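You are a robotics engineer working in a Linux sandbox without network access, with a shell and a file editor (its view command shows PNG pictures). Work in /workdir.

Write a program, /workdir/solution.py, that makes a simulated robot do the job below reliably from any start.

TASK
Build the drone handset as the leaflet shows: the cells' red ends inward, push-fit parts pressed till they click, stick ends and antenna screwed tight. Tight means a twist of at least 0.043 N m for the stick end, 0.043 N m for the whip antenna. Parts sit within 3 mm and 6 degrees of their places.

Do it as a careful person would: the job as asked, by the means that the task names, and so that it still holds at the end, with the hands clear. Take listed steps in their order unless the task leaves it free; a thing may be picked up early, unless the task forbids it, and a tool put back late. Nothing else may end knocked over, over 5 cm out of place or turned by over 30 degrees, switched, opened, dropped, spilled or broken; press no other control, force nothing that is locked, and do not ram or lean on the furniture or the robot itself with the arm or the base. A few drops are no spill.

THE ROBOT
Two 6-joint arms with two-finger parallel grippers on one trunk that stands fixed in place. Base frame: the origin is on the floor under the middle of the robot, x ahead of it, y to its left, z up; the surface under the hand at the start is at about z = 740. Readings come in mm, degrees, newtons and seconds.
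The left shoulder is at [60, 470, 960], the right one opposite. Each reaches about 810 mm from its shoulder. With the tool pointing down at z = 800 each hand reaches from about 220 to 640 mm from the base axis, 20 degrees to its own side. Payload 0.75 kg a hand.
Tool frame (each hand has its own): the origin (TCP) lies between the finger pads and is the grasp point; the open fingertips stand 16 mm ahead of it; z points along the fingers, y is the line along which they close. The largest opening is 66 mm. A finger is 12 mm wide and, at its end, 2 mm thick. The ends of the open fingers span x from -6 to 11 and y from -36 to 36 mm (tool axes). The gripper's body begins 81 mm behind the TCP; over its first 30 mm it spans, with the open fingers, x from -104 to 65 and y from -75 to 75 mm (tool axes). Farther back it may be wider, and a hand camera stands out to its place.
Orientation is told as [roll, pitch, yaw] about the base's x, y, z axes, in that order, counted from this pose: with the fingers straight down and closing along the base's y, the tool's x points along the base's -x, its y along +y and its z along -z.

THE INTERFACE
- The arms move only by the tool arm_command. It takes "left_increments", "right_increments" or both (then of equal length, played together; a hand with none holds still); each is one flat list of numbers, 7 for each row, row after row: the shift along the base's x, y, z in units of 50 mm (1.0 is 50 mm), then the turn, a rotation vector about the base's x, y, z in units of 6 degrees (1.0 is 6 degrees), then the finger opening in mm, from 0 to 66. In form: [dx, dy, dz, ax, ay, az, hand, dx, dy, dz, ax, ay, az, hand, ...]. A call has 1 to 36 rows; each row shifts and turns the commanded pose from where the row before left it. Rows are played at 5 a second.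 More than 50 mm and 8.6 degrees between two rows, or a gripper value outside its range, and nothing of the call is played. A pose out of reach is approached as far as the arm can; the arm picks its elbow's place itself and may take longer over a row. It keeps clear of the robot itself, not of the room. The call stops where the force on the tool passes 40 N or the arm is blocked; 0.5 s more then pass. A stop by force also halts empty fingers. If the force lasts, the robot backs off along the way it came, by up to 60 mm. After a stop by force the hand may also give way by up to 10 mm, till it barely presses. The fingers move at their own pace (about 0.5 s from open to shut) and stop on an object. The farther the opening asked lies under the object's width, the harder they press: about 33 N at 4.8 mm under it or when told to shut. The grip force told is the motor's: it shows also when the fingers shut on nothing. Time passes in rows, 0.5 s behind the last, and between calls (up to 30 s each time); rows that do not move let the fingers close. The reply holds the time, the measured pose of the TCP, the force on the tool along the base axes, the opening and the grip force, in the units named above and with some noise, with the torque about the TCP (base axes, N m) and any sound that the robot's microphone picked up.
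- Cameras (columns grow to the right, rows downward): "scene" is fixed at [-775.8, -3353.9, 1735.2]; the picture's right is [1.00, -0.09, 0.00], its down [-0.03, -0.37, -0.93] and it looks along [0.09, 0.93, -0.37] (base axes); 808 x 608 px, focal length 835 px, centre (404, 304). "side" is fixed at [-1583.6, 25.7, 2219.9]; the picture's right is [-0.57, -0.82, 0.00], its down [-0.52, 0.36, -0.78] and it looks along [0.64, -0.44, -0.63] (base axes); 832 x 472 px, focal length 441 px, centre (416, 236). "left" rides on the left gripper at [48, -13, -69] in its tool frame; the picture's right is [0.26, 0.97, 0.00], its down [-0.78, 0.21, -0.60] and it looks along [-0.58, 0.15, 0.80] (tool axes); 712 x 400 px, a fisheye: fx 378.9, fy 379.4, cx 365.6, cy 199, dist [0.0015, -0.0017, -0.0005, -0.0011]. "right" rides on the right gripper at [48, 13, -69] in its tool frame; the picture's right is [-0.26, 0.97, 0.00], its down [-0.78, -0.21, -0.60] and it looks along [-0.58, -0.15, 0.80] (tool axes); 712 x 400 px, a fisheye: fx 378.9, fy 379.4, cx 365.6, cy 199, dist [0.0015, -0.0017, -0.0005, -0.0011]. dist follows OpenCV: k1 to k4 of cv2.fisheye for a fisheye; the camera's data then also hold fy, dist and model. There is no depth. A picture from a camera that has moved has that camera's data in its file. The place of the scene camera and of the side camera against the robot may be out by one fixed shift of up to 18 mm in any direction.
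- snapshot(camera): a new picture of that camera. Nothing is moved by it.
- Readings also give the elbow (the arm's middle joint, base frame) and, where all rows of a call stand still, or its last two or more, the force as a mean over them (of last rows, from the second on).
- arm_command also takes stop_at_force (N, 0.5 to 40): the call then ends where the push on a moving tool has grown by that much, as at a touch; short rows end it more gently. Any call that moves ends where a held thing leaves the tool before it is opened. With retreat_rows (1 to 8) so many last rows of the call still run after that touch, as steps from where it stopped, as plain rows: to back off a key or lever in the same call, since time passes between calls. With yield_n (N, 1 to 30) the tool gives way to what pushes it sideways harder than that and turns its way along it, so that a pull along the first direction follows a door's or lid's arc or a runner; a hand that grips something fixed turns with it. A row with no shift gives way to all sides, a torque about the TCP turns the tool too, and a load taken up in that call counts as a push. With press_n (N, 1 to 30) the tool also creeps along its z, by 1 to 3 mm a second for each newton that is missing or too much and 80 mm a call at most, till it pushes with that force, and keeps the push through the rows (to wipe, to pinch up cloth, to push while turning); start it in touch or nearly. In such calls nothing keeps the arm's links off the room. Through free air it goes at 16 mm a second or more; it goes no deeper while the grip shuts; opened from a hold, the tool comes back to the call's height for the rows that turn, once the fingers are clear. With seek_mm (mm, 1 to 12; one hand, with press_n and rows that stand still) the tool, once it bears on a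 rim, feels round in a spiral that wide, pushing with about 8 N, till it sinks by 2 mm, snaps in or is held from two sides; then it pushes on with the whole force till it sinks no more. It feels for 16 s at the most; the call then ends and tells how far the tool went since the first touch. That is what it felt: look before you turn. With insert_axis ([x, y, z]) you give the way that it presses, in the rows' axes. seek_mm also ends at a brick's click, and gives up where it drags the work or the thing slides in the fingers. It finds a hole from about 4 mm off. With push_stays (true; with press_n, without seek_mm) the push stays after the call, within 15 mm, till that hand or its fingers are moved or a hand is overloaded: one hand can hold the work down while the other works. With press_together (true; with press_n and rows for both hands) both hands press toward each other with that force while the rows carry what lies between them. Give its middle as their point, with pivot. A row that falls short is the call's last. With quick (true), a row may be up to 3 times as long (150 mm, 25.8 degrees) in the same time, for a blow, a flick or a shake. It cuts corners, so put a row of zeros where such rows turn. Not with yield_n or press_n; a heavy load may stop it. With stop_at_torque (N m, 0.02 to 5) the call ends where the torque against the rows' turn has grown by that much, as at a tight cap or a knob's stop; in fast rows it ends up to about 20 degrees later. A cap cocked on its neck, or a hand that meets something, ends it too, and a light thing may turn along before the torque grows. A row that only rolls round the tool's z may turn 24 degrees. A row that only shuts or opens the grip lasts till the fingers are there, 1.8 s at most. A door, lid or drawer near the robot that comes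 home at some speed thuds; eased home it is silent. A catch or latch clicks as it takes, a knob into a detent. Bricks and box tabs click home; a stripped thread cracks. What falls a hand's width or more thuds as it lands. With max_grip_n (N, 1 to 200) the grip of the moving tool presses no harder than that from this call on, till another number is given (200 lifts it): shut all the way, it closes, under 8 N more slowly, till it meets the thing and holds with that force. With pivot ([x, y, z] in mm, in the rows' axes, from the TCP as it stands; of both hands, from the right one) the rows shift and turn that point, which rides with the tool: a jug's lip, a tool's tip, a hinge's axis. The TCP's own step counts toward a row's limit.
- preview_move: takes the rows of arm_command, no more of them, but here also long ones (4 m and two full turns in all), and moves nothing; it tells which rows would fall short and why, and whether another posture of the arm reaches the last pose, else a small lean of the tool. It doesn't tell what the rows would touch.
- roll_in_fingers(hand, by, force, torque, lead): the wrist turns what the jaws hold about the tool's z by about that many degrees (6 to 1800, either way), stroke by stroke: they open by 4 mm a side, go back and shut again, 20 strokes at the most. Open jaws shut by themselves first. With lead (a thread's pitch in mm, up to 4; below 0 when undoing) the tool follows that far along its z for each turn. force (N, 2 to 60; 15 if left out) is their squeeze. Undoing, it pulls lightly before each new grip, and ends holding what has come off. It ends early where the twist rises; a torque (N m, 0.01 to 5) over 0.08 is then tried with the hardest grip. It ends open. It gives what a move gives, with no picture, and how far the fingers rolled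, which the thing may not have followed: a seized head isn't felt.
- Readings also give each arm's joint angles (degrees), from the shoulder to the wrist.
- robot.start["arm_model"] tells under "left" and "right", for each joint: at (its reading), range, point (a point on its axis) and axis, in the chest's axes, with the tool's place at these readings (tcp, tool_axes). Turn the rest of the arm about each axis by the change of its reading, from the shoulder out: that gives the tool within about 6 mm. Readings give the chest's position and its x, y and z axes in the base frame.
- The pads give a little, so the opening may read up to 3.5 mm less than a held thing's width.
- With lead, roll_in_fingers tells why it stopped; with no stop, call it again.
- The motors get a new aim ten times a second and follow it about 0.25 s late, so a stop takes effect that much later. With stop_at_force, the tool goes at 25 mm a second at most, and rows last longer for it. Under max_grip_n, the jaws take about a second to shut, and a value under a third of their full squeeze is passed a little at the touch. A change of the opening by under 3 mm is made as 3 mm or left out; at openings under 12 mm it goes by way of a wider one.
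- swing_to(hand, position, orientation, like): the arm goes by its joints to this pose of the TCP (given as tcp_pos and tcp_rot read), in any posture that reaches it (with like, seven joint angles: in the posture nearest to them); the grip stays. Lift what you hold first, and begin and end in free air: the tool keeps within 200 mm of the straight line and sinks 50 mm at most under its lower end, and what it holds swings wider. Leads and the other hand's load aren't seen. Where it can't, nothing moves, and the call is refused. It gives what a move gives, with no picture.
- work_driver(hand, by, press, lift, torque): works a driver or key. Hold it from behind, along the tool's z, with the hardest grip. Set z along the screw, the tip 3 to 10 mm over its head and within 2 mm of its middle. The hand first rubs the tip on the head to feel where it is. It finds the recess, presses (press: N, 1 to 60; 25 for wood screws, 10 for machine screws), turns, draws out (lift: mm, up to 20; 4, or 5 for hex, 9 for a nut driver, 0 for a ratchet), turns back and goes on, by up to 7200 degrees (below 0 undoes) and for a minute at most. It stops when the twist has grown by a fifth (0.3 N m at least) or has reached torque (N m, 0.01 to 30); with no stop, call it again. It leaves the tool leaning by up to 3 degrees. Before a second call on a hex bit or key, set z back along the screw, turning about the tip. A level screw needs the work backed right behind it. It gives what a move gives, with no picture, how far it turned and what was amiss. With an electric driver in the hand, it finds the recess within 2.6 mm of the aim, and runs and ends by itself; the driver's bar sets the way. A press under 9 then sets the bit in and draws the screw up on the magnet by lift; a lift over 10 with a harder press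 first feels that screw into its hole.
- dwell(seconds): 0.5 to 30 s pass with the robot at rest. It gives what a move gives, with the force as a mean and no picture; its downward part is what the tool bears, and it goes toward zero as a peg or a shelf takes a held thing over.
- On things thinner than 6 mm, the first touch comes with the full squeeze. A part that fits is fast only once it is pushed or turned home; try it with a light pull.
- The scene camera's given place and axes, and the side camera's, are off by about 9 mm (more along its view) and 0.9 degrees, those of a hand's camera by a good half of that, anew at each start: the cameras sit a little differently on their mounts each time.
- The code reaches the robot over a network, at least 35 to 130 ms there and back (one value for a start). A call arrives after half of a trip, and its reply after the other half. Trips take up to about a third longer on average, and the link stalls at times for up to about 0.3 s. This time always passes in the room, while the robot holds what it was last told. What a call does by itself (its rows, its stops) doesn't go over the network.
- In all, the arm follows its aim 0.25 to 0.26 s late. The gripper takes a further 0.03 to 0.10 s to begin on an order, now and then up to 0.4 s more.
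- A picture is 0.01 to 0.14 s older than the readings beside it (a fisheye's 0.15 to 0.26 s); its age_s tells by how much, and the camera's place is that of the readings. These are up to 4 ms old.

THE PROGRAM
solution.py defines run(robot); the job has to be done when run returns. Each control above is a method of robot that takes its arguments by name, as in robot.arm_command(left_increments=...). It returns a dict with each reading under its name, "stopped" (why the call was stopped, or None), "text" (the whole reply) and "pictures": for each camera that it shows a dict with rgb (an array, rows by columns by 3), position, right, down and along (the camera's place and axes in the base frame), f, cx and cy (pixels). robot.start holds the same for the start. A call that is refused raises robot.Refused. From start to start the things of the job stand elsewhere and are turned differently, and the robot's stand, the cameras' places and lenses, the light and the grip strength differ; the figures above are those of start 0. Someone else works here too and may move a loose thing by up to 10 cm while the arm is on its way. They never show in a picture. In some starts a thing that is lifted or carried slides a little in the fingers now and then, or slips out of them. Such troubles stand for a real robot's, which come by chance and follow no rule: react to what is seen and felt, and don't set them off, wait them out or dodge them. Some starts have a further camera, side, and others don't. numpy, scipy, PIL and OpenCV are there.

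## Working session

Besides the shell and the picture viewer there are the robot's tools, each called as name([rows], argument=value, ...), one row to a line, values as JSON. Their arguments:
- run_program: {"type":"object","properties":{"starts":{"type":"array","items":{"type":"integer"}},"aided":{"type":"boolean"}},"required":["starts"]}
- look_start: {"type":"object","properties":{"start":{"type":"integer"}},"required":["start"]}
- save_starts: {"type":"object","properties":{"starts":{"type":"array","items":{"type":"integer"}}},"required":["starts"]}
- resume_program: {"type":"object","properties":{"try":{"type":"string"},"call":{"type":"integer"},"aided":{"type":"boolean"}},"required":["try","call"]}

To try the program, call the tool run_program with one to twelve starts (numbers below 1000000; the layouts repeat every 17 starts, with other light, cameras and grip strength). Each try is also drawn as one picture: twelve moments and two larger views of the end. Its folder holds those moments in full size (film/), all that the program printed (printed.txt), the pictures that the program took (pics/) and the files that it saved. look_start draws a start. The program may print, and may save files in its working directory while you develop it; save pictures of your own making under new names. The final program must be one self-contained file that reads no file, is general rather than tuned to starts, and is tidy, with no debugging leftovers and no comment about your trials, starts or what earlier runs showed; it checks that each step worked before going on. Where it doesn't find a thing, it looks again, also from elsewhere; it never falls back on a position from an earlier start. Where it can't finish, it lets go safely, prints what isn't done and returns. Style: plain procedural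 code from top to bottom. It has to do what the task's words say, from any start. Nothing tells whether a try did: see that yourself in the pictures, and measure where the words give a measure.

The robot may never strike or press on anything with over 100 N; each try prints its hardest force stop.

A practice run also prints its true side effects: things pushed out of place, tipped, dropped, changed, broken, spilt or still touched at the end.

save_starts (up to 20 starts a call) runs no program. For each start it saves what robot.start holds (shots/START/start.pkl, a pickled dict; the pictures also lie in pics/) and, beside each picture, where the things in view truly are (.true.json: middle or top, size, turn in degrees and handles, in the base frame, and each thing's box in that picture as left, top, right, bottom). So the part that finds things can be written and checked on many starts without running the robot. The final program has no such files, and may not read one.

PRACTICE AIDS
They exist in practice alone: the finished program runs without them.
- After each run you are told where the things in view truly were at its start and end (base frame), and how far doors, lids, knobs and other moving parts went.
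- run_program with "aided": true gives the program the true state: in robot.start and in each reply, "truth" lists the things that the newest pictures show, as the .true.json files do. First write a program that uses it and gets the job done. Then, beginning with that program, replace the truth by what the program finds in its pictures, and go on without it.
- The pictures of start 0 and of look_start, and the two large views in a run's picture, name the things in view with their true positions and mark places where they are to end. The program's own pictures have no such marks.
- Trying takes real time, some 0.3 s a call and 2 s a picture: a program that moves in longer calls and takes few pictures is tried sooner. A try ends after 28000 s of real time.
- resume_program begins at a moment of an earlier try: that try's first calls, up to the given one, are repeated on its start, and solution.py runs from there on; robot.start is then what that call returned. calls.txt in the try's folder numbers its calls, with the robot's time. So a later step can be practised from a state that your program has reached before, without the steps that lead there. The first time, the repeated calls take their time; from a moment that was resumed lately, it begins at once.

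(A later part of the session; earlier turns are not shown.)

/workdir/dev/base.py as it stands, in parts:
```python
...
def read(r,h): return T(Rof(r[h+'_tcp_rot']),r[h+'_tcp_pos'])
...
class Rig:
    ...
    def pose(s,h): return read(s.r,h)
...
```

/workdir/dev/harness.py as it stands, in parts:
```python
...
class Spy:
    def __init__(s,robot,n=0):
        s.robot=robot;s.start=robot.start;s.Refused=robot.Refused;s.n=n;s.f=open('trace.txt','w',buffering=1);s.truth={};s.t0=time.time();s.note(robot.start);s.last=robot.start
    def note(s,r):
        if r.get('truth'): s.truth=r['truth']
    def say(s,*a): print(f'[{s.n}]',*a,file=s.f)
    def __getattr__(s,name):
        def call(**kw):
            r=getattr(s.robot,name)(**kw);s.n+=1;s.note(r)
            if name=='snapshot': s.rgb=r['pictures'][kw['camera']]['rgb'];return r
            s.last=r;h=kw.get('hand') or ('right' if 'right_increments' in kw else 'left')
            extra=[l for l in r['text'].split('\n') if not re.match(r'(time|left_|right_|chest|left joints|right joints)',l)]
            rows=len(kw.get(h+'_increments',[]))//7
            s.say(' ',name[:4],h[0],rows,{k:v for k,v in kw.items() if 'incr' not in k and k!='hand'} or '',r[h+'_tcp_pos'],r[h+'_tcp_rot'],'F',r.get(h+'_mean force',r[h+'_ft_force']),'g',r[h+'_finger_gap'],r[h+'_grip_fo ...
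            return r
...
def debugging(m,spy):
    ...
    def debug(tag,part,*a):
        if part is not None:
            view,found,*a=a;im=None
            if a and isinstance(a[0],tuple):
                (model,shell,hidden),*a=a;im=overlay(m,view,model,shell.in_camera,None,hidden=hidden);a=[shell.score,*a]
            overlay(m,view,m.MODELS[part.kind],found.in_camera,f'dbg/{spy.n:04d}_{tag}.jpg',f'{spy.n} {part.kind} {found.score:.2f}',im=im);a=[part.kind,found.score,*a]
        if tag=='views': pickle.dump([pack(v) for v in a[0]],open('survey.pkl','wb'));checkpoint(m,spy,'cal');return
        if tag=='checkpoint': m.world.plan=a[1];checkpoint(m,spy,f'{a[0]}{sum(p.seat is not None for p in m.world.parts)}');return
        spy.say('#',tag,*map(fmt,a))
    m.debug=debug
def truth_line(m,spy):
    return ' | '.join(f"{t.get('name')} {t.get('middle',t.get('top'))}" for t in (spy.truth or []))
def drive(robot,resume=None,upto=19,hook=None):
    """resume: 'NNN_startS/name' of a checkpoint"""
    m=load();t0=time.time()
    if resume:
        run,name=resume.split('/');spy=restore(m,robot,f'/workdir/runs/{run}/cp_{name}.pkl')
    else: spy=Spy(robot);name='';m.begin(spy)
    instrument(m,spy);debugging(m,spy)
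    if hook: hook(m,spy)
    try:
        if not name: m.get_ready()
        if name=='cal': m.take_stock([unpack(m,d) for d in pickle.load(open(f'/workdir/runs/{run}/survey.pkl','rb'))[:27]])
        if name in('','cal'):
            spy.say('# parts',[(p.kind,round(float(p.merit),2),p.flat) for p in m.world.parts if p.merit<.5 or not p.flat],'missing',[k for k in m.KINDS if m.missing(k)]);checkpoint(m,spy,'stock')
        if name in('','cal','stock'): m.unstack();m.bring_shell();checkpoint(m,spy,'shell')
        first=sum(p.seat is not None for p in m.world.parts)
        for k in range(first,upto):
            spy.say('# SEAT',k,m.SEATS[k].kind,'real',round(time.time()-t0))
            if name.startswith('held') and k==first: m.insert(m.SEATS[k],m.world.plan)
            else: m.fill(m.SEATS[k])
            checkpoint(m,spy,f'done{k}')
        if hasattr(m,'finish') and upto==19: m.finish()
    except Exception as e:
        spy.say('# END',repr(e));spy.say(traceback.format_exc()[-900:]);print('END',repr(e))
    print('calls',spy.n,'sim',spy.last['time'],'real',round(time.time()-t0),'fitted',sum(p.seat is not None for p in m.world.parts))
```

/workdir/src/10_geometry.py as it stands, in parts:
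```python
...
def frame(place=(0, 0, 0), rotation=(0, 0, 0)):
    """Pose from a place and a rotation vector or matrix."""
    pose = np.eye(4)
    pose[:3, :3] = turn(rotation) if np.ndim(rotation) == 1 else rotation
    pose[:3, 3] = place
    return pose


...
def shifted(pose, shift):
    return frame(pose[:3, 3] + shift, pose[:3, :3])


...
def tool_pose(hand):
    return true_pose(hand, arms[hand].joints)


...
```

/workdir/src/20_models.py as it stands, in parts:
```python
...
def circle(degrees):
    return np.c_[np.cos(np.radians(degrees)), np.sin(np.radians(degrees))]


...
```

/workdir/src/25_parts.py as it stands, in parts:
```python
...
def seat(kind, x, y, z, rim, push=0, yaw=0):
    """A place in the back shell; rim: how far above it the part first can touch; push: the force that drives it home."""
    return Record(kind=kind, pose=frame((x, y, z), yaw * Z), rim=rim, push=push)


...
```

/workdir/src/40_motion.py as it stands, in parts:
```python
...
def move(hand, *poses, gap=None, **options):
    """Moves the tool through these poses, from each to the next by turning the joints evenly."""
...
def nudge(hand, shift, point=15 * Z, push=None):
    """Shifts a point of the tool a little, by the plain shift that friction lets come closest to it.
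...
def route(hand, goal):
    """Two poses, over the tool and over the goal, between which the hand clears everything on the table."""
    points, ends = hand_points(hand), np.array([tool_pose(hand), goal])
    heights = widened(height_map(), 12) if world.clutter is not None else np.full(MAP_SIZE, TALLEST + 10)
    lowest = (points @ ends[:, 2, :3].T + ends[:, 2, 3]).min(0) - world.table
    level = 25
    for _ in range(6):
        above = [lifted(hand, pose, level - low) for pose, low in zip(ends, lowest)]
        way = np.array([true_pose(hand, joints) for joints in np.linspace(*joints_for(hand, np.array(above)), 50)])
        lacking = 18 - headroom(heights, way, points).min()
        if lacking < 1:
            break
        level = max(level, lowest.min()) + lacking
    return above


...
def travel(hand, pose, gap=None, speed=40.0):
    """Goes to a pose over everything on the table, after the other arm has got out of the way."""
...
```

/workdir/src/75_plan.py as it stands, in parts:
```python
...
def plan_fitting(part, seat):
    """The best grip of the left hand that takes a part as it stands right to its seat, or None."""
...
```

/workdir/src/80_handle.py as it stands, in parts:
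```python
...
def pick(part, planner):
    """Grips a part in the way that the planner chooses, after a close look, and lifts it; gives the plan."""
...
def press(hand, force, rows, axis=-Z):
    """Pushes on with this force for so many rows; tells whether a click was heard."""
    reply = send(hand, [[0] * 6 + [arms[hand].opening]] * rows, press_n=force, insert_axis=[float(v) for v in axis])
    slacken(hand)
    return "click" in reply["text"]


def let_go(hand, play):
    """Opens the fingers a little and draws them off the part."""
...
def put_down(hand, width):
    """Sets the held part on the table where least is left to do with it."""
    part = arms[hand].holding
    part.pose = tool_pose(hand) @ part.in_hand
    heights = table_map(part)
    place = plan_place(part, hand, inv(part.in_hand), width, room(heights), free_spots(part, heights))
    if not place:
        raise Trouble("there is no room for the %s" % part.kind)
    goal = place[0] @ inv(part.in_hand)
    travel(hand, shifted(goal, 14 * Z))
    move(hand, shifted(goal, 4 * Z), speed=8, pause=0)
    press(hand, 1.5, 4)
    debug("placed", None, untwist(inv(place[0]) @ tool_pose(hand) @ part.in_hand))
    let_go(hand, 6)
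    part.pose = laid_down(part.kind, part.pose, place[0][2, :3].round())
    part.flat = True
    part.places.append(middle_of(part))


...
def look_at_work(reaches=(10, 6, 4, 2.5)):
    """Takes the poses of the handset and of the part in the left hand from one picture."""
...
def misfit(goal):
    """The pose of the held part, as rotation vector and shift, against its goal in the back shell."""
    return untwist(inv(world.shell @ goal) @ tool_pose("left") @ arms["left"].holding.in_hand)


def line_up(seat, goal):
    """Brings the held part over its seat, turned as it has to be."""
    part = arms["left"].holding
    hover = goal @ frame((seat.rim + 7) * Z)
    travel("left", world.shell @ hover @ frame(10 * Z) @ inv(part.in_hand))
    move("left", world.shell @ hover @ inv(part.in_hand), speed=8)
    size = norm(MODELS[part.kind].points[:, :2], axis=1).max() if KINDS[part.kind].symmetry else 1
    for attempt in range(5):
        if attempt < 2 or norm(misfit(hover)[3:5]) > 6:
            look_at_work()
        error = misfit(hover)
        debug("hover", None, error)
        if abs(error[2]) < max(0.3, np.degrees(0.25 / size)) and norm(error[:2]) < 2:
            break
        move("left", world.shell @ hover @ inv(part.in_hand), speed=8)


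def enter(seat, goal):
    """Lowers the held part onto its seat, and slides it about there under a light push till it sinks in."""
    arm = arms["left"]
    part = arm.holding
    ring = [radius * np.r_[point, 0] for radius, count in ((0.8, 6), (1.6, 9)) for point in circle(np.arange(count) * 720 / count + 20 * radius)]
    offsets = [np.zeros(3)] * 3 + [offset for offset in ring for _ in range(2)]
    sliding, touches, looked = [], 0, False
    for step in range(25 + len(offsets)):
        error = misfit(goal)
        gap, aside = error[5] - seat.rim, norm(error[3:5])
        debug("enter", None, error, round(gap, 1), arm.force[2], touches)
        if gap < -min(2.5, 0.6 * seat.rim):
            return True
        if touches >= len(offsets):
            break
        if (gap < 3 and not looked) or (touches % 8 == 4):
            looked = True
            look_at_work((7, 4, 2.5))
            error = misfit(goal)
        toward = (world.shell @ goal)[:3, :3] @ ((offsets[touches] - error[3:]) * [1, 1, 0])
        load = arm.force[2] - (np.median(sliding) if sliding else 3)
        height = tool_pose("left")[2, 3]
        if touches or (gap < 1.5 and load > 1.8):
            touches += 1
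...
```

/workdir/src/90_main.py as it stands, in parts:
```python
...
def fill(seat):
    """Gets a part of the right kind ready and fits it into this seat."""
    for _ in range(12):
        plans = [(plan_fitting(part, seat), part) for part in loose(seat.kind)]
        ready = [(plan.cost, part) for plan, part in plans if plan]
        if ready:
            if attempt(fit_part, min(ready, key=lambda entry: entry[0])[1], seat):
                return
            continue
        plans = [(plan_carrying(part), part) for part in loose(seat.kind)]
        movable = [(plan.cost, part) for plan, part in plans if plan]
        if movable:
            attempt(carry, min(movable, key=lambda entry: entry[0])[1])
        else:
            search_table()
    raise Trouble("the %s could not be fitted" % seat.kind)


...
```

```bash
cd /workdir && python3 - <<'E'
def sub(f,a,b,n=1):
    s=open(f).read();assert a in s,(f,a);open(f,'w').write(s.replace(a,b,n))
s=open('src/80_handle.py').read()
a=s.index('def line_up(')
s=s[:a]+'''def line_up(seat, goal):
    """Brings the held part over its seat, turned as it has to be; gives the force that a free descent reads."""
    part = arms["left"].holding
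    hover = goal @ frame((seat.rim + 6) * Z)
    travel("left", world.shell @ hover @ frame(10 * Z) @ inv(part.in_hand))
    move("left", world.shell @ hover @ inv(part.in_hand), speed=8)
    free_force = arms["left"].force[2]
    size = norm(MODELS[part.kind].points[:, :2], axis=1).max() if KINDS[part.kind].symmetry else 1
    for attempt in range(5):
        if attempt < 2 or norm(misfit(hover)[3:5]) > 6:
            look_at_work()
        error = misfit(hover)
        debug("hover", None, error)
        if abs(error[2]) < max(0.3, np.degrees(0.25 / size)) and norm(error[:2]) < 2:
            break
        move("left", world.shell @ hover @ inv(part.in_hand), speed=8)
    return free_force


def enter(seat, goal, free_force):
    """Lowers the held part onto its seat, and slides it about there under a light push till it sinks in."""
    arm = arms["left"]
    part = arm.holding
    ring = [radius * np.r_[point, 0] for radius, count in ((0.8, 6), (1.6, 9)) for point in circle(np.arange(count) * 720 / count + 20 * radius)]
    offsets = [np.zeros(3)] * 4 + [offset for offset in ring for _ in range(2)]
    touches, looked = 0, False
    for step in range(20 + len(offsets)):
        error = misfit(goal)
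        gap, aside, load = error[5] - seat.rim, norm(error[3:5]), arm.force[2] - free_force
        debug("enter", None, error, round(gap, 1), round(load, 1), touches)
        if gap < -min(2.0, 0.5 * seat.rim):
            return True
        if touches >= len(offsets):
            break
        if (gap < 3 and not looked) or (touches % 8 == 4):
            looked = True
            look_at_work((7, 4, 2.5))
            error = misfit(goal)
        toward = (world.shell @ goal)[:3, :3] @ ((offsets[touches] - error[3:]) * [1, 1, 0])
        if load > (-1 if touches else 2):
            touches += 1
            moved_on = nudge("left", toward, part.in_hand[:3, 3], np.clip((3 - load) / 3, -2, 1))
        else:
            down = 2 if gap > 3.5 else 1.2 if aside < 0.5 or gap < 0.5 or step > 10 else 0.4
            moved_on = nudge("left", toward - down * Z, part.in_hand[:3, 3], None)
        if not moved_on:
            break
    return False


def fit_part(part, seat):
    """Takes a part, puts it into its seat and drives it home."""
    plan = pick(part, lambda part: plan_fitting(part, seat))
    debug("checkpoint", None, "held", plan)
    insert(seat, plan)


def insert(seat, plan):
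    part = arms["left"].holding
    entered = enter(seat, plan.goal, line_up(seat, plan.goal))
    debug("entered", None, entered)
    for force in (6, 12, 20, 28) if seat.push > 10 else (6,):
        clicked = press("left", force, 6)
        debug("pressed", None, force, clicked, misfit(plan.goal))
        if clicked:
            break
    look_at_work((7, 4, 2.5))
    debug("pressed", None, misfit(plan.goal))
    if not seat.push:
        for _ in range(2):
            reply = note(world.robot.roll_in_fingers(hand="left", by=1440, force=15, torque=0.06, lead=1))
            debug("rolled", None, misfit(plan.goal))
            if "twist" in reply["text"] or "tight" in reply["text"]:
                break
    let_go("left", plan.release)
    part.seat = plan.goal
'''
s=s.replace('''    move(hand, shifted(goal, 4 * Z), speed=8, pause=0)
    press(hand, 1.5, 4)
''','''    move(hand, shifted(goal, 2 * Z), speed=8, pause=0)
    for _ in range(4):
        height = tool_pose(hand)[2, 3]
        press(hand, 3, 4)
        if height - tool_pose(hand)[2, 3] < 2:
            break
''')
open('src/80_handle.py','w').write(s)
sub('src/90_main.py','for _ in range(12):','for _ in range(6):')
sub('dev/harness.py',"r=getattr(s.robot,name)(**kw);","t=time.time();r=getattr(s.robot,name)(**kw);s.spent[name]=s.spent.get(name,0)+time.time()-t;")
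sub('dev/harness.py',"s.truth={};","s.truth={};s.spent={};s.log=[];")
sub('dev/harness.py',"            s.last=r;h=","            s.log.append((s.n,name,kw,{k:v for k,v in r.items() if k not in('pictures','truth')}))\n            s.last=r;h=")
sub('dev/harness.py',"""            if name.startswith('held') and k==first: m.insert(m.SEATS[k],m.world.plan)
            else: m.fill(m.SEATS[k])
""","""            try:
                if name.startswith('held') and k==first: m.insert(m.SEATS[k],m.world.plan)
                else: m.fill(m.SEATS[k])
            except m.Trouble as e:
                if not skip: raise
                spy.say('# SKIPPED',e);print('SKIPPED',e)
""")
sub('dev/harness.py',"upto=19,hook=None","upto=19,hook=None,skip=True")
sub('dev/harness.py',"    print('calls',spy.n,","    pickle.dump(spy.log,open('log.pkl','wb'))\n    print({k:round(v) for k,v in spy.spent.items()},'calls',spy.n,")
sub('dev/harness.py',"        spy.say('#',tag,*map(fmt,a))\n","""        if tag in('work','hand','close'): a=[*a,'TRUE',truth_of(m,spy,part)]
        spy.say('#',tag,*map(fmt,a))
""")
sub('dev/harness.py',"def truth_line(m,spy):\n    return ' | '.join(f\"{t.get('name')} {t.get('middle',t.get('top'))}\" for t in (spy.truth or []))\n","""def truth_of(m,spy,part):
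    T=[t for t in (spy.truth or []) if t['name'].endswith(part.kind) and 'centre' in t]
    h=[h for h,a in m.arms.items() if a.holding is part];c=(m.tool_pose(h[0])@part.in_hand)[:3,3] if h else part.pose[:3,3]
    if not T: return ''
    t=min(T,key=lambda t:np.linalg.norm(np.array(t['centre'])-c));return ' '.join(str(int(v)) for v in (*t['centre'][:2],t['foot_top_z'][0],t['yaw'],t['tilt']))
""")
E
./go - 19
```

```text
(no output)
```

run_program(starts=[7,2], aided=true)

```text
start 7: the program ran to its end; ended at 2151 s after 1364 calls; force stops 1, the hardest at 40 N; side effects: none; picture: runs/027_start7/film.png
truly, at the start (base frame, mm): main board middle [394.0, 436.0, 746.0], turned -144.0 degrees; round speaker middle [273.0, -37.0, 745.0], turned 30.0 degrees; round cell middle [320.0, 149.0, 749.0], turned -119.0 degrees; stick gimbal middle [317.0, 53.0, 763.0], turned -159.0 degrees; round cell middle [403.0, -203.0, 749.0], turned -37.0 degrees; stick gimbal middle [346.0, 259.0, 763.0], turned 135.0 degrees; radio module middle [325.0, -197.0, 747.0], turned 167.0 degrees; cooling fan middle [363.0, -24.0, 744.0], turned -95.0 degrees; display middle [435.0, -285.0, 750.0], turned 35.0 degrees; stick end middle [655.0, 151.0, 746.0], turned -162.0 degrees; trim knob middle [745.0, -260.0, 747.0], turned 111.0 degrees; stick end middle [622.0, -61.0, 746.0], turned 104.0 degrees; trim knob middle [324.0, -46.0, 747.0], turned 142.0 degrees; toggle switch middle [316.0, -290.0, 747.0], turned -22.0 degrees; toggle switch middle [551.0, -131.0, 749.0], turned 137.0 degrees; toggle switch middle [543.0, -161.0, 749.0], turned -180.0 degrees
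truly, at the end (base frame, mm): main board middle [424.0, 168.0, 752.0], turned -90.0 degrees; round cell middle [370.0, 114.0, 760.0], turned 90.0 degrees; stick gimbal middle [317.0, 53.0, 763.0], turned -159.0 degrees; round cell middle [370.0, 221.0, 760.0], turned -90.0 degrees; stick gimbal middle [421.0, 223.0, 769.0], turned 90.0 degrees; radio module middle [443.0, 168.0, 761.0], turned -90.0 degrees; cooling fan middle [443.0, 167.0, 768.0], turned 0.0 degrees; display middle [408.0, 168.0, 765.0], turned 90.0 degrees; stick end middle [421.0, 223.0, 798.0], turned 39.0 degrees; trim knob middle [472.0, 191.0, 784.0], turned 126.0 degrees; stick end middle [422.0, 114.0, 756.0], turned -111.0 degrees; trim knob middle [472.0, 143.0, 784.0], turned 158.0 degrees; toggle switch middle [314.0, 138.0, 764.0], turned -158.0 degrees; toggle switch middle [561.0, -131.0, 749.0], turned 125.0 degrees; toggle switch middle [430.0, 290.0, 747.0], turned 98.0 degrees; toggle switch middle [652.0, -235.0, 747.0], turned 153.0 degrees
Trying again: the display is not where it was
Trying again: the arm was stopped on its way
Trying again: the cell is not where it was
SKIPPED the speaker could not be fitted
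Trying again: the fingers did not close on the switch
Trying again: the fingers did not close on the switch
Trying again: the switch is not where it was
Trying again: the switch is not where it was
Trying again: the switch is not where it was
Trying again: the switch is not where it was
SKIPPED the switch could not be fitted
Trying again: the fingers did not close on the switch
Trying again: the switch is not where it was
Trying again: the fingers did not close on the switch
Trying again: the fingers did not close on the switch
Trying again: the switch is not where it was
SKIPPED the switch could not be fitted
Trying again: the switch is not where it was
Trying again: the handset was not recognised
Trying again: the switch is not where it was
Trying again: the switch is not where it was
Trying again: the switch is not where it was
Trying again: the switch is not where it was
SKIPPED the switch could not be fitted
Trying again: the handset was not recognised
Trying again: the switch is not where it was
Trying again: the switch is not where it was
Trying again: the switch is not where it was
Trying again: the switch is not where it was
SKIPPED the switch could not be fitted
Trying again: the handset was not recognised
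Trying again: the handset was not recognised
Trying again: the handset was not recognised
Trying again: the handset was not recognised
Trying again: the handset was not recognised
Trying again: the handset was not recognised
SKIPPED the gimbal could not be fitted
Trying again: the handset was not recognised
Trying again: the front shell is not where it was
Trying again: the handset was not recognised
Trying again: the handset was not recognised
SKIPPED the front shell could not be fitted
{'arm_command': 2179, 'snapshot': 572, 'roll_in_fingers': 74} calls 1364 sim 2151.0 real 3156 fitted 12

start 2: the program ran to its end; ended at 2749 s after 1858 calls; force stops 0; side effects: none; picture: runs/027_start2/film.png
truly, at the start (base frame, mm): main board middle [467.0, 473.0, 746.0], turned 71.0 degrees; round speaker middle [476.0, -357.0, 745.0], turned 165.0 degrees; round cell middle [383.0, 69.0, 749.0], turned 57.0 degrees; stick gimbal middle [356.0, 218.0, 763.0], turned 19.0 degrees; round cell middle [349.0, 146.0, 749.0], turned -35.0 degrees; stick gimbal middle [346.0, 317.0, 763.0], turned -111.0 degrees; radio module middle [476.0, -269.0, 747.0], turned -142.0 degrees; cooling fan middle [330.0, -189.0, 744.0], turned -83.0 degrees; display middle [707.0, -261.0, 750.0], turned -75.0 degrees; stick end middle [403.0, 128.0, 746.0], turned 148.0 degrees; trim knob middle [465.0, -80.0, 747.0], turned 51.0 degrees; stick end middle [579.0, -229.0, 746.0], turned -14.0 degrees; trim knob middle [415.0, -293.0, 747.0], turned -52.0 degrees; toggle switch middle [335.0, -177.0, 756.0], turned 97.0 degrees; toggle switch middle [326.0, -87.0, 747.0], turned -116.0 degrees; toggle switch middle [407.0, -150.0, 747.0], turned -35.0 degrees
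truly, at the end (base frame, mm): main board middle [467.0, 309.0, 752.0], turned -96.0 degrees; round cell middle [350.0, 408.0, 749.0], turned -15.0 degrees; stick gimbal middle [356.0, 218.0, 763.0], turned 19.0 degrees; round cell middle [407.0, 263.0, 760.0], turned 84.0 degrees; stick gimbal middle [348.0, 329.0, 763.0], turned -120.0 degrees; radio module middle [486.0, 307.0, 761.0], turned -96.0 degrees; cooling fan middle [485.0, 307.0, 768.0], turned -97.0 degrees; display middle [451.0, 311.0, 765.0], turned 84.0 degrees; stick end middle [540.0, 442.0, 750.0], turned -16.0 degrees; trim knob middle [518.0, 328.0, 784.0], turned 37.0 degrees; stick end middle [579.0, -229.0, 746.0], turned -14.0 degrees; trim knob middle [415.0, -293.0, 747.0], turned -52.0 degrees; toggle switch middle [309.0, 110.0, 747.0], turned -162.0 degrees; toggle switch middle [326.0, -87.0, 747.0], turned -116.0 degrees; toggle switch middle [495.0, 458.0, 764.0], turned -90.0 degrees; toggle switch middle [481.0, -183.0, 747.0], turned -125.0 degrees
truly, parts that move: brown carton left bottom flap turns from 90 (shut) to 0 (open) degrees: 0 at the start, 0 to 0 on the way, 0 at the end; brown carton front bottom flap turns from 90 (shut) to 0 (open) degrees: 0 at the start, 0 to 0 on the way, 0 at the end
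itch is not where it was
SKIPPED the switch could not be fitted
Trying again: the switch is not where it was
Trying again: the switch is not where it was
Trying again: the switch is not where it was
Trying again: the switch is not where it was
Trying again: the switch is not where it was
Trying again: the switch is not where it was
SKIPPED the switch could not be fitted
Trying again: the handset was not recognised
Trying again: the handset was not recognised
Trying again: the handset was not recognised
Trying again: the handset was not recognised
Trying again: the handset was not recognised
Trying again: the handset was not recognised
SKIPPED the gimbal could not be fitted
Trying again: the handset was not recognised
Trying again: the handset was not recognised
Trying again: the handset was not recognised
Trying again: the handset was not recognised
Trying again: the handset was not recognised
Trying again: the handset was not recognised
SKIPPED the gimbal could not be fitted
Trying again: the handset was not recognised
Trying again: the handset was not recognised
Trying again: the handset was not recognised
Trying again: the handset was not recognised
Trying again: the handset was not recognised
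Trying again: the handset was not recognised
SKIPPED the front shell could not be fitted
Trying again: the handset was not recognised
Trying again: the handset was not recognised
Trying again: the handset was not recognised
Trying again: the handset was not recognised
Trying again: the handset was not recognised
SKIPPED the knob could not be fitted
Trying again: the handset was not recognised
Trying again: the handset was not recognised
Trying again: the handset was not recognised
Trying again: the handset was not recognised
Trying again: the handset was not recognised
SKIPPED the stick end could not be fitted
Trying again: the handset was not recognised
Trying again: the stick end is not where it was
Trying again: the stick end is not where it was
Trying again: the handset was not recognised
Trying again: the handset was not recognised
Trying again: the stick end is not where it was
SKIPPED the stick end could not be fitted
Trying again: the handset was not recognised
Trying again: the handset was not recognised
Trying again: the handset was not recognised
Trying again: the handset was not recognised
Trying again: the handset was not recognised
SKIPPED the antenna could not be fitted
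{'arm_command': 2872, 'snapshot': 783} calls 1858 sim 2749.3 real 3995 fitted 6
```

```bash
cd /workdir && cat > ts <<'E'
#!/bin/bash
# summary of a trace
W=400 ./tr "$@" | grep -E "#|CHECK|click|crack|thud|stopped|roll" | grep -vE "# (enter|hover) |CHECKPOINT (held|done)" | sed -E -e "s/ [lr] [0-9]+ .* t [0-9.]+ / >> /" -e 's/\[ /[/g' -e 's/(\.) / /g' -e 's/-0 /0 /g' | cut -c1-${C:-170}
E
chmod +x ts; ./ts 027_start7 0 520 | grep -vE "# (gripped|close)"
```

```text
[101] CHECKPOINT cal
[101] # parts [('antenna',0.7,np.False_),('switch',0.46,np.False_)] missing []
[101] CHECKPOINT stock
[109] # hand switch 0.38 [-0.2 0.3 -2.1 -0.5 0.2 0.8] TRUE 544 -157 764 177 108
[112] # placed [0.1 0 0 1.1 1.8 -0.5]
[124] # hand gimbal 0.53 [0.3 0.8 -0.2 1 0.1 0 ] TRUE 346 259 770 135 0
[127] # placed [0.1 0.2 0.2 -0.5 -0.1 0.1]
[140] # shell 0.52 [0 0.5 0.3 0.9 0.1 -0.7]
[140] CHECKPOINT shell
[140] # SEAT 0 main board real 355
[149] # hand main board 0.65 [0.3 -0.1 0.1 1.5 -0.1 -0.6] TRUE 394 436 770 -144 0
[152] # work main board 0.64 0.56 [0.1 -0.1 0 -0.6 -0.2 -0.1] [0.2 0.1 0 0 -0.1 0.2] TRUE 438 158 760 -90 0
[155] # work main board 0.6 0.56 [0 0 0 0.1 -0.3 -0.2] [0 0 0 0 0 -0.] TRUE 437 157 755 -90 0
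[157] # entered True
[158] # pressed 6 False [0.7 0 0.1 -0.2 -0.2 0.1]
[159] # work main board 0.57 0.53 [0 0 0 0.1 0.1 -0.4] [-0.4 -0.1 -0.1 0 -0.1 0.1] TRUE 436 157 746 -90 0
[159] # pressed [0.2 -0.1 0.1 0.1 -0.3 0.3]
[161] # SEAT 1 display real 396
[164] # TROUBLE the display is not where it was
[179] # hand display 0.49 [0.1 -1.3 -0.3 -1.9 -0.1 0.1] TRUE 381 -325 772 40 0
[183] # placed [-0.6 -0.1 -0.3 -1.4 -1.9 -0.8]
[194] # hand display 0.71 [0.3 1.5 0 0.5 -0.3 -1.4] TRUE 433 6 770 145 0
[197] # work display 0.81 0.52 [0.1 0.1 0 -0.1 0 0.4] [-1.9 0 0.1 0 -1.6 -1.2] TRUE 422 157 759 90 2
[198] # work display 0.85 0.52 [0 0 0 0 0.1 0 ] [-0.2 -0.2 0.1 0.1 -0.3 -0.3] TRUE 422 157 759 90 2
[203] # entered True
[204] # pressed 6 False [-2.2 0 0.1 0.2 0.4 0.8]
[205] # pressed 12 False [-2.4 0.3 0.1 -0.4 -0.4 0.4]
[206] # pressed 20 False [-2.4 0.3 0.1 0 -0.4 -0.5]
[207] # pressed 28 False [-2.5 0.4 0.1 -0.2 -0.8 -0.9]
[208] # work display 0.83 0.47 [0 0.1 0 0.1 -0.1 -0.5] [0.9 0 -0.1 0.1 0.2 0 ] TRUE 420 157 754 90 1
[208] # pressed [-1.6 0.4 0 -0.5 -0.6 -0.1]
[209] >> stopped in row 1 (left hand): the force on the tool passed its limit at 40 N (the readings are from after the stop); the commanded pose is now the measured one /
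[210] # SEAT 2 radio module real 499
[218] # hand radio module 0.59 [-0.2 -1.4 -0.1 -0.9 -0.3 -0.1] TRUE 327 -195 769 166 1
[222] # placed [-0.1 0.3 -0.1 -1.6 -1.1 -0.9]
[234] # hand radio module 0.3 [-0.4 -1.2 -0.5 0.4 -0.1 1.2] TRUE 411 11 767 -133 0
[237] # work radio module 0.53 0.6 [0 -0.4 -0.2 -0.5 -0.8 0.5] [1.2 0.1 0.3 0 -0.5 -0.4] TRUE 456 157 764 -90 1
[240] # work radio module 0.64 0.62 [0 0.1 -0.1 -0.4 0 0 ] [0.4 -0.1 -0.1 0 0.2 -0.3] TRUE 454 158 759 -90 1
[251] # entered True
[252] # pressed 6 False [1.9 0.2 0.7 0.7 1 0.1]
[253] # pressed 12 False [1.9 0.2 0.7 0.7 1.2 -0.1]
[254] # pressed 20 False [1.9 0.2 0.6 0.5 1.3 -1.5]
[255] # pressed 28 False [2.1 0.1 0.6 0.7 2 -2.8]
[256] # work radio module 0.68 0.6 [-0.5 0.5 0.3 1 0.8 -0.9] [0 -0.3 -0.1 -0.1 0.2 0.3] TRUE 455 157 754 -90 0
[256] # pressed [2.6 -0.7 0.1 0.1 1.7 -1.8]
[258] # SEAT 3 fan real 577
[267] # hand fan 0.5 [0.1 0.2 -0.9 0.3 0.1 0.8] TRUE 361 -24 766 -94 1
[270] # work fan 0.42 0.62 [0.6 -0.6 -0.3 -0.7 -0.4 1.1] [0 1.1 -0.2 0 0 0 ] TRUE 454 155 775 0 0
[273] # work fan 0.32 0.62 [0 0 0 -0.4 -0.1 -0.1] [0 0.4 -0.3 0 -0.1 0 ] TRUE 454 158 770 0 1
[277] # entered True
[278] # pressed 6 False [-0.9 0.9 0.1 -1.5 1 0.6]
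[279] # pressed 12 False [-0.8 0.8 0 -1.6 1.1 0.4]
[280] # pressed 20 False [-0.8 0.8 0 -1.9 0.8 -1 ]
[281] # pressed 28 False [-0.8 0.9 0.1 -2.3 0.9 -1.4]
[282] # work fan 0.47 0.6 [-0.8 0.6 0.3 1.2 1.4 -0.9] [0.1 0.3 0 -0.1 0 -0.1] TRUE 456 156 764 0 0
[282] # pressed [0 1.9 -0.3 -0.9 0.1 -0.3]
[284] # SEAT 4 cell real 625
[294] # hand cell 0.68 [0 0.6 -0.1 -0.3 0 0.5] TRUE 320 150 769 -119 1
[297] # work cell 0.5 0.43 [0 -0.3 -0.3 -0.2 -0.7 1.6] [-0.1 0.3 0.2 -0.1 0.1 -0.2] TRUE 383 103 772 90 2
[300] # work cell 0.46 0.44 [0 0 -0.1 0 0 -0.3] [0.2 0.2 0 -0.1 -0.1 -0.2] TRUE 381 106 768 89 2
[305] # entered True
[306] # pressed 6 False [-0.5 1.2 0.1 -0.1 -0.3 -2.7]
[307] # pressed 12 False [-0.6 1.3 0.1 -0.4 -0.6 -2.9]
[308] # pressed 20 False [-0.8 1.5 0 -1.3 -1.3 -3.4]
[309] # pressed 28 False [-0.9 1.9 0.1 -2.6 -1.9 -10.7]
[310] # work cell 0.17 0.43 [0 -0.2 0.1 0.2 0.6 -0.9] [0.2 -1.2 -0.9 -0.2 -0.1 0.1] TRUE 383 104 751 90 0
[310] # pressed [-0.8 1.7 0 -3.9 -1.3 -10 ]
[312] # SEAT 5 cell real 675
[320] # hand cell 0.62 [-0.7 -0.3 1.3 -0.5 -0.3 -0.5] TRUE 402 -201 768 -38 3
[321] >> stopped in row 8 (right hand): the held thing left the tool; the commanded pose is now the measured one / stopped in row 8 (right hand): the held thing left the 
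[321] # TROUBLE the arm was stopped on its way
[340] # hand cell 0.02 [0 1.2 -1.1 -1.2 0 -0.2] TRUE 465 -142 761 -133 11
[343] # placed [-0.1 0.1 -0.2 3.6 -2.4 0.3]
[348] # TROUBLE the cell is not where it was
[364] # hand cell 0.62 [0.1 1.4 -0.3 1.7 -0.1 1.1] TRUE 398 -14 766 -58 30
[367] # work cell 0.43 0.36 [0.1 0.6 -2.5 -3.5 -2.1 0.7] [-0.2 -1.9 -0.4 -0.1 0 -0.2] TRUE 383 208 769 -91 30
[369] # work cell 0.39 0.34 [-0.5 -0.1 -0.1 -1.6 -0.4 0.8] [0 -1.2 -0.2 0.2 -0.1 -0.2] TRUE 383 216 769 -93 30
[373] # work cell 0.41 0.35 [0 -0.1 0 0.3 0.1 -0.2] [-0.1 -0.3 0.1 0.1 0 -0.1] TRUE 383 216 766 -93 31
[376] # entered True
[377] # pressed 6 False [1.4 -2.2 -0.3 -0.2 0 -2.8]
[378] # pressed 12 False [1.5 -2.4 -0.3 0.1 0.5 -2.9]
[379] # pressed 20 False [1.7 -2.5 -0.3 0.8 1.1 -3.7]
[380] # pressed 28 False [1.8 -2.7 -0.2 1.8 2.1 -11.2]
[381] # work cell 0.22 0.33 [0.1 -0.1 -0.1 -0.2 0.6 -0.5] [-0.5 1.7 -0.9 0.4 0.3 0.1] TRUE 384 216 747 -93 42
[381] # pressed [1.7 -2.6 -0.1 3.8 1.8 -10.4]
[383] # SEAT 6 speaker real 805
[391] # hand speaker 0.49 [-1.1 -8.8 0 3.1 -0.4 0.1] TRUE 271 -36 768 30 0
[394] # placed [-0.4 0.3 0.3 1.6 -2 2.1]
[404] # hand speaker 0.49 [-1.3 -8.3 0 3.3 -0.5 -0.9] TRUE 318 153 768 75 1
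[407] # placed [0 0 -0.1 -0.6 -0.5 2.4]
[417] # hand speaker 0.51 [-0.9 -8.5 0.1 3.1 -0.4 -0.8] TRUE 316 215 768 75 1
[420] # placed [0 -0.1 -0.2 0 -1.9 2.4]
[429] # hand speaker 0.51 [-1 -8.1 -0.1 1.9 -0.4 -1.3] TRUE 417 292 770 91 0
[432] # placed [-0.1 0 0.1 -0.3 -0.8 2.3]
[444] # hand speaker 0.53 [-2 -7.8 0 1.9 -0.7 -0.8] TRUE 429 343 770 106 0
[447] # placed [-0.1 0 -0.3 -1.1 -0.7 2 ]
[458] # hand speaker 0.54 [-1.8 -8.2 0 2.3 -0.6 -0.9] TRUE 413 390 770 121 0
[461] # placed [0.7 -0.2 -0.2 -0.3 2.2 2.3]
[463] # SKIPPED the speaker could not be fitted
[463] # SEAT 7 switch real 927
[474] # TROUBLE the fingers did not close on the switch
[492] # TROUBLE the fingers did not close on the switch
[502] # TROUBLE the switch is not where it was
[512] # TROUBLE the switch is not where it was
```

```bash
cd /workdir && python3 - <<'E'
import pickle,re,collections
for s in (7,2):
    L=pickle.load(open(f'runs/027_start{s}/log.pkl','rb'))
    c=collections.defaultdict(list)
    for n,name,kw,r in L:
        for l in r['text'].split('\n'):
            if not re.match(r'(time|left_|right_|chest)',l): c[re.sub(r'[-\d.]+','#',l)[:170]].append(n)
    for k,v in c.items(): print(s,len(v),v[:14],k)
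print(L[200][3].keys())
E
W=130 ./tr 027_start7 300 311 | sed -e "s/'insert_axis.*]}//"
```

```text
7 758 [1, 3, 9, 35, 37, 39, 41, 43, 45, 47, 49, 51, 53, 55] left joints allow a turn about the tool's z of: [#, #]
7 230 [5, 7, 10, 12, 14, 16, 18, 20, 22, 24, 26, 28, 30, 32] right joints allow a turn about the tool's z of: [#, #]
7 5 [206, 254, 280, 1172, 1217] heard: snap
7 854 [209, 210, 211, 212, 214, 215, 216, 217, 219, 220, 221, 222, 223, 224] stops so far: #, the hardest at # N
7 1 [209] stopped in row # (left hand): the force on the tool passed its limit at # N (the readings are from after the stop); the commanded pose is now the measured one
7 1 [321] stopped in row # (right hand): the held thing left the tool; the commanded pose is now the measured one
7 13 [464, 466, 467, 468, 469, 470, 471, 472, 473, 617, 621, 622, 623] left hand out of reach, approached as far as the arm can: row # (row #: the arm would meet the robot's body; short by # mm and # degrees)
7 49 [482, 484, 485, 486, 487, 488, 489, 490, 491, 501, 511, 521, 531, 541] right hand out of reach, approached as far as the arm can: row # (row #: the arm would meet the robot's body; short by # mm and # degrees)
7 37 [492, 493, 501, 503, 511, 513, 521, 523, 531, 533, 543, 544, 545, 546] the right wrist leant on something, up to # N
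7 4 [1258, 1259, 1320, 1362] fingers rolled: #
7 4 [1258, 1259, 1320, 1362] strokes: #
7 1 [1258] stopped: the grip shut on nothing
7 1 [1259] stopped: the jaws are shut, and hold nothing
7 2 [1320, 1362] stopped: the twist at the wrist rose to the torque asked for
2 1231 [1, 3, 9, 35, 37, 39, 41, 43, 45, 47, 49, 51, 53, 55] left joints allow a turn about the tool's z of: [#, #]
2 124 [5, 7, 10, 12, 14, 16, 18, 20, 22, 24, 26, 28, 30, 32] right joints allow a turn about the tool's z of: [#, #]
2 5 [99, 100, 564, 565, 571] right hand out of reach, approached as far as the arm can: row # (row #: the arm would meet the robot's body; short by # mm and # degrees)
2 4 [180, 218, 263, 1501] heard: snap
dict_keys(['stopped', 'text', 'time', 'left_tcp_pos', 'left_tcp_rot', 'left_ft_force', 'left_mean force', 'left_moment', 'left_finger_gap', 'left_grip_force', 'left_joint angles', 'left_elbow', 'right_tcp_pos', 'right_tcp_rot', 'right_ft_force', 'right_mean force', 'right_moment', 'right_finger_gap', 'right_grip_force', 'right_joint angles', 'right_elbow', "left joints allow a turn about the tool's z of", 'chest position', 'chest axes'])
[300] # work cell 0.46 0.44 [ 0. -0. -0.1 -0. 0. -0.3] [ 0.2 0.2 -0. -0.1 -0.1 -0.2] TRUE 381 106 768 89 2
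[301] l 2 [378.1,96.9,787.7] [0.7,-5.0,-90.5] F [2.8,-3.7,0.8] g 16.8 29.9 t 465.7 
[301] # enter [ 0.1 0.2 0.1 2.2 -0.2 15.2] 1.2 -1.2 0
[302] l 2 [378.8,95.5,787.2] [1.1,-5.4,-90.5] F [3.3,-2.9,1.7] g 16.8 29.8 t 466.7 
[302] # enter [-0.2 0.6 0.1 0.6 -1. 14.6] 0.6 -0.3 0
[303] l 2 [376.5,94.6,786.5] [1.0,-5.3,-90.5] F [4.0,-2.6,-0.1] g 16.8 29.8 t 467.7 
[303] # enter [-0.2 0.5 0.1 -0.2 1.3 13.9] -0.1 -2.1 0
[304] l 2 [376.9,94.4,785.2] [1.3,-5.6,-90.5] F [1.0,-1.9,3.0] g 16.8 30.7 t 468.6 
[304] # enter [-0.4 0.9 0.1 -0.6 0.8 12.6] -1.4 1.0 0
[305] l 2 [376.1,95.4,782.4] [1.3,-5.6,-90.6] F [0.6,-1.2,2.9] g 16.8 29.7 t 469.6 
[305] # enter [-0.4 0.9 -0. 0.4 1.7 9.8] -4.2 0.9 0
[305] # entered True
[306] l 6 {'press_n': 6, [378.2,95.2,770.0] [1.5,-5.9,-90.4] F [0.54,-1.7,4.65] g 16.8 29.8 t 471.
[306] # pressed 6 False [-0.5 1.2 0.1 -0.1 -0.3 -2.7]
[307] l 6 {'press_n': 12, [378.5,94.9,769.8] [1.6,-6.0,-90.4] F [-2.85,2.65,13.97] g 16.8 30.5 t 4
[307] # pressed 12 False [-0.6 1.3 0.1 -0.4 -0.6 -2.9]
[308] l 6 {'press_n': 20, [379.2,94.2,769.4] [1.8,-6.2,-90.5] F [-4.15,4.52,20.5] g 16.8 29.7 t 47
[308] # pressed 20 False [-0.8 1.5 0. -1.3 -1.3 -3.4]
[309] l 6 {'press_n': 28, [379.9,93.1,762.1] [1.9,-6.5,-90.4] F [-6.17,6.43,24.23] g 15.0 29.8 t 4
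[309] # pressed 28 False [ -0.9 1.9 0.1 -2.6 -1.9 -10.7]
[310] # work cell 0.17 0.43 [-0. -0.2 0.1 0.2 0.6 -0.9] [ 0.2 -1.2 -0.9 -0.2 -0.1 0.1] TRUE 383 104 751 90 0
[310] # pressed [ -0.8 1.7 -0. -3.9 -1.3 -10. ]
[311] l 2 [383.9,93.1,762.6] [2.5,-6.8,-90.4] F [-6.23,7.65,26.09] g 23.7 2.2 t 478.2 
```

```bash
cd /workdir && W=330 ./tr 027_start7 463 504 | sed -e "s/'insert_axis.*]}//" -e 's/approached as far as the arm can//' -e 's/ F \[[^]]*\]//' | cut -c1-200; grep -n "ckl\|leaflet" -r dev/*.py | head -3; ls *.png *.jpg 2>/dev/null | head -50
```

```text
[463] l 4 [374.1,407.4,788.8] [-4.5,5.0,-1.3] g 37.5 0.0 t 685.0 
[463] # SKIPPED the speaker could not be fitted
[463] CHECKPOINT done6
[463] # SEAT 7 switch real 927
[464] l 21 [264.5,-12.0,816.5] [-0.2,-44.6,10.5] g 66.0 0.1 t 695.4 left hand out of reach,: row 18 (row 18: the arm would meet the robot's body; short by 20.0 mm and 0.0 degrees) / 
[465] # close switch 0.76 0.76 [ 0.4 0.1 -0. -0. -0.9 -0.1] TRUE 308 -7 740 10 90
[466] l 7 [264.8,-13.3,816.5] [-0.6,-44.6,10.5] g 27.9 0.0 t 696.9 left hand out of reach,: row 1 (row 1: the arm would meet the robot's body; short by 11.0 mm and 0.0 degrees) / 
[467] l 4 [264.8,-13.3,816.4] [-0.6,-44.6,10.5] g 27.9 0.1 t 697.7 left hand out of reach,: row 1 (row 1: the arm would meet the robot's body; short by 24.0 mm and 0.0 degrees) / 
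[468] l 3 [264.9,-13.2,816.4] [-0.6,-44.6,10.5] g 27.9 0.1 t 698.5 left hand out of reach,: row 1 (row 1: the arm would meet the robot's body; short by 32.0 mm and 0.0 degrees) / 
[469] l 3 [264.9,-13.2,816.3] [-0.6,-44.6,10.5] g 27.9 0.0 t 699.4 left hand out of reach,: row 1 (row 1: the arm would meet the robot's body; short by 32.0 mm and 0.0 degrees) / 
[470] l 3 [264.9,-13.3,816.3] [-0.6,-44.6,10.5] g 27.9 0.1 t 700.1 left hand out of reach,: row 1 (row 1: the arm would meet the robot's body; short by 31.0 mm and 0.0 degrees) / 
[471] l 12 [265.0,-13.3,816.3] [-0.6,-44.6,10.5] g 27.9 0.0 t 700.9 left hand out of reach,: row 1 (row 1: the arm would meet the robot's body; short by 7.0 mm and 0.0 degrees) / 
[472] l 4 [265.0,-13.4,816.3] [-0.6,-44.6,10.6] g 27.9 0.1 t 701.7 left hand out of reach,: row 1 (row 1: the arm would meet the robot's body; short by 28.0 mm and 0.0 degrees) / 
[473] l 4 [265.0,-13.5,816.2] [-0.6,-44.6,10.6] g 27.9 0.1 t 702.4 left hand out of reach,: row 1 (row 1: the arm would meet the robot's body; short by 25.0 mm and 0.0 degrees) / 
[474] l 3 [265.1,-13.5,816.2] [-0.6,-44.6,10.6] g 0.0 23.4 t 703.8 
[474] # gripped [ 0.7 0.3 -0.4 -29.3 2.5 -70.4] [ 0.7 0.3 -0.4 -29.4 2.5 -70.3] 0.0 13.7
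[474] # TROUBLE the fingers did not close on the switch
[475] l 13 [233.5,8.7,874.3] [-6.7,4.3,-37.0] g 65.7 0.1 t 707.0 
[477] l 8 [279.7,31.1,880.7] [-7.4,11.7,-78.9] g 65.7 0.0 t 709.5 
[479] l 8 [326.2,59.1,868.2] [-0.9,1.7,-117.4] g 65.7 0.1 t 711.8 
[481] l 16 [292.3,446.2,971.1] [-3.2,-3.2,-1.4] g 65.7 0.0 t 722.7 
[482] r 23 [290.7,-31.5,786.6] [-2.5,-55.4,11.4] g 65.7 0.0 t 727.5 right hand out of reach,: row 21 (row 21: the arm would meet the robot's body; short by 13.0 mm and 2.0 degrees) / 
[483] # close switch 0.67 0.33 [-2. 0.1 0. 0.4 1.7 -1.4] TRUE 308 -7 740 10 90
[484] r 5 [291.0,-30.7,787.1] [-2.3,-55.5,11.4] g 27.6 0.1 t 729.1 right hand out of reach,: row 1 (row 1: the arm would meet the robot's body; short by 11.0 mm and 1.0 degrees) / 
[485] r 2 [291.0,-30.5,787.1] [-2.3,-55.5,11.4] g 27.6 0.0 t 729.9 right hand out of reach,: row 1 (row 1: the arm would meet the robot's body; short by 30.0 mm and 0.0 degrees) / 
[486] r 2 [291.0,-30.4,787.1] [-2.3,-55.5,11.4] g 27.6 0.0 t 730.7 right hand out of reach,: row 1 (row 1: the arm would meet the robot's body; short by 32.0 mm and 0.0 degrees) / 
[487] r 2 [291.0,-30.3,787.1] [-2.3,-55.5,11.4] g 27.6 0.0 t 731.4 right hand out of reach,: row 1 (row 1: the arm would meet the robot's body; short by 30.0 mm and 0.0 degrees) / 
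[488] r 2 [291.0,-30.3,787.1] [-2.3,-55.6,11.3] g 27.6 0.0 t 732.2 right hand out of reach,: row 1 (row 1: the arm would meet the robot's body; short by 31.0 mm and 0.0 degrees) / 
[489] r 8 [291.0,-30.2,787.1] [-2.2,-55.6,11.3] g 27.6 0.0 t 733.0 right hand out of reach,: row 1 (row 1: the arm would meet the robot's body; short by 7.0 mm and 0.0 degrees) / 
[490] r 3 [290.9,-29.9,787.1] [-2.2,-55.6,11.3] g 27.6 0.0 t 733.7 right hand out of reach,: row 1 (row 1: the arm would meet the robot's body; short by 22.0 mm and 0.0 degrees) / 
[491] r 3 [290.9,-29.8,787.1] [-2.2,-55.6,11.3] g 27.6 0.0 t 734.5 right hand out of reach,: row 1 (row 1: the arm would meet the robot's body; short by 21.0 mm and 0.0 degrees) / 
[492] r 3 [290.8,-30.1,786.8] [-2.1,-55.5,11.1] g 0.0 23.5 t 735.8 the right wrist leant on something,up to 5 N / 
[492] # gripped [ -0.3 0.9 -0.7 -5.3 -12.1 -41.4] [ -0.3 1. -0.6 -4.9 -12.4 -41.3] 0.0 13.7
[492] # TROUBLE the fingers did not close on the switch
[493] r 19 [286.9,-446.1,966.9] [1.1,0.9,0.6] g 0.0 23.5 t 740.3 the right wrist leant on something,up to 4 N / 
[494] l 18 [234.4,17.6,870.4] [-6.4,4.7,-37.0] g 65.7 0.0 t 744.5 
[496] l 8 [282.4,34.8,879.2] [-7.3,11.4,-77.9] g 65.7 0.2 t 746.8 
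[498] l 8 [325.2,64.1,868.2] [-0.8,2.1,-116.9] g 65.7 0.1 t 749.1 
[500] l 16 [292.5,443.8,971.9] [-3.0,-3.3,-1.8] g 65.7 0.0 t 760.5 
[501] r 23 [289.2,-29.4,788.2] [-2.6,-56.0,11.2] g 65.7 0.1 t 765.3 right hand out of reach,: row 21 (row 21: the arm would meet the robot's body; short by 12.0 mm and 2.0 degrees) / the right wrist l
[502] # close switch 0.65 0.21 [-1.5 -0. -0. 0.4 2.2 -1.9] TRUE 308 -7 740 10 90
[502] # TROUBLE the switch is not where it was
[503] r 19 [291.3,-449.7,967.9] [1.1,1.1,0.9] g 65.7 0.1 t 770.1 the right wrist leant on something,up to 5 N / 
[504] l 18 [232.5,12.7,868.1] [-6.4,4.8,-37.7] g 65.7 0.1 t 774.3 
dev/base.py:2:import numpy as np, pickle, time, cv2
dev/base.py:69:    def save(s): pickle.dump(s.log,open('log.pkl','wb'))
dev/cal0.py:6:    log,W=pickle.load(open(f'dev/kin{s}.pkl','rb'))
```

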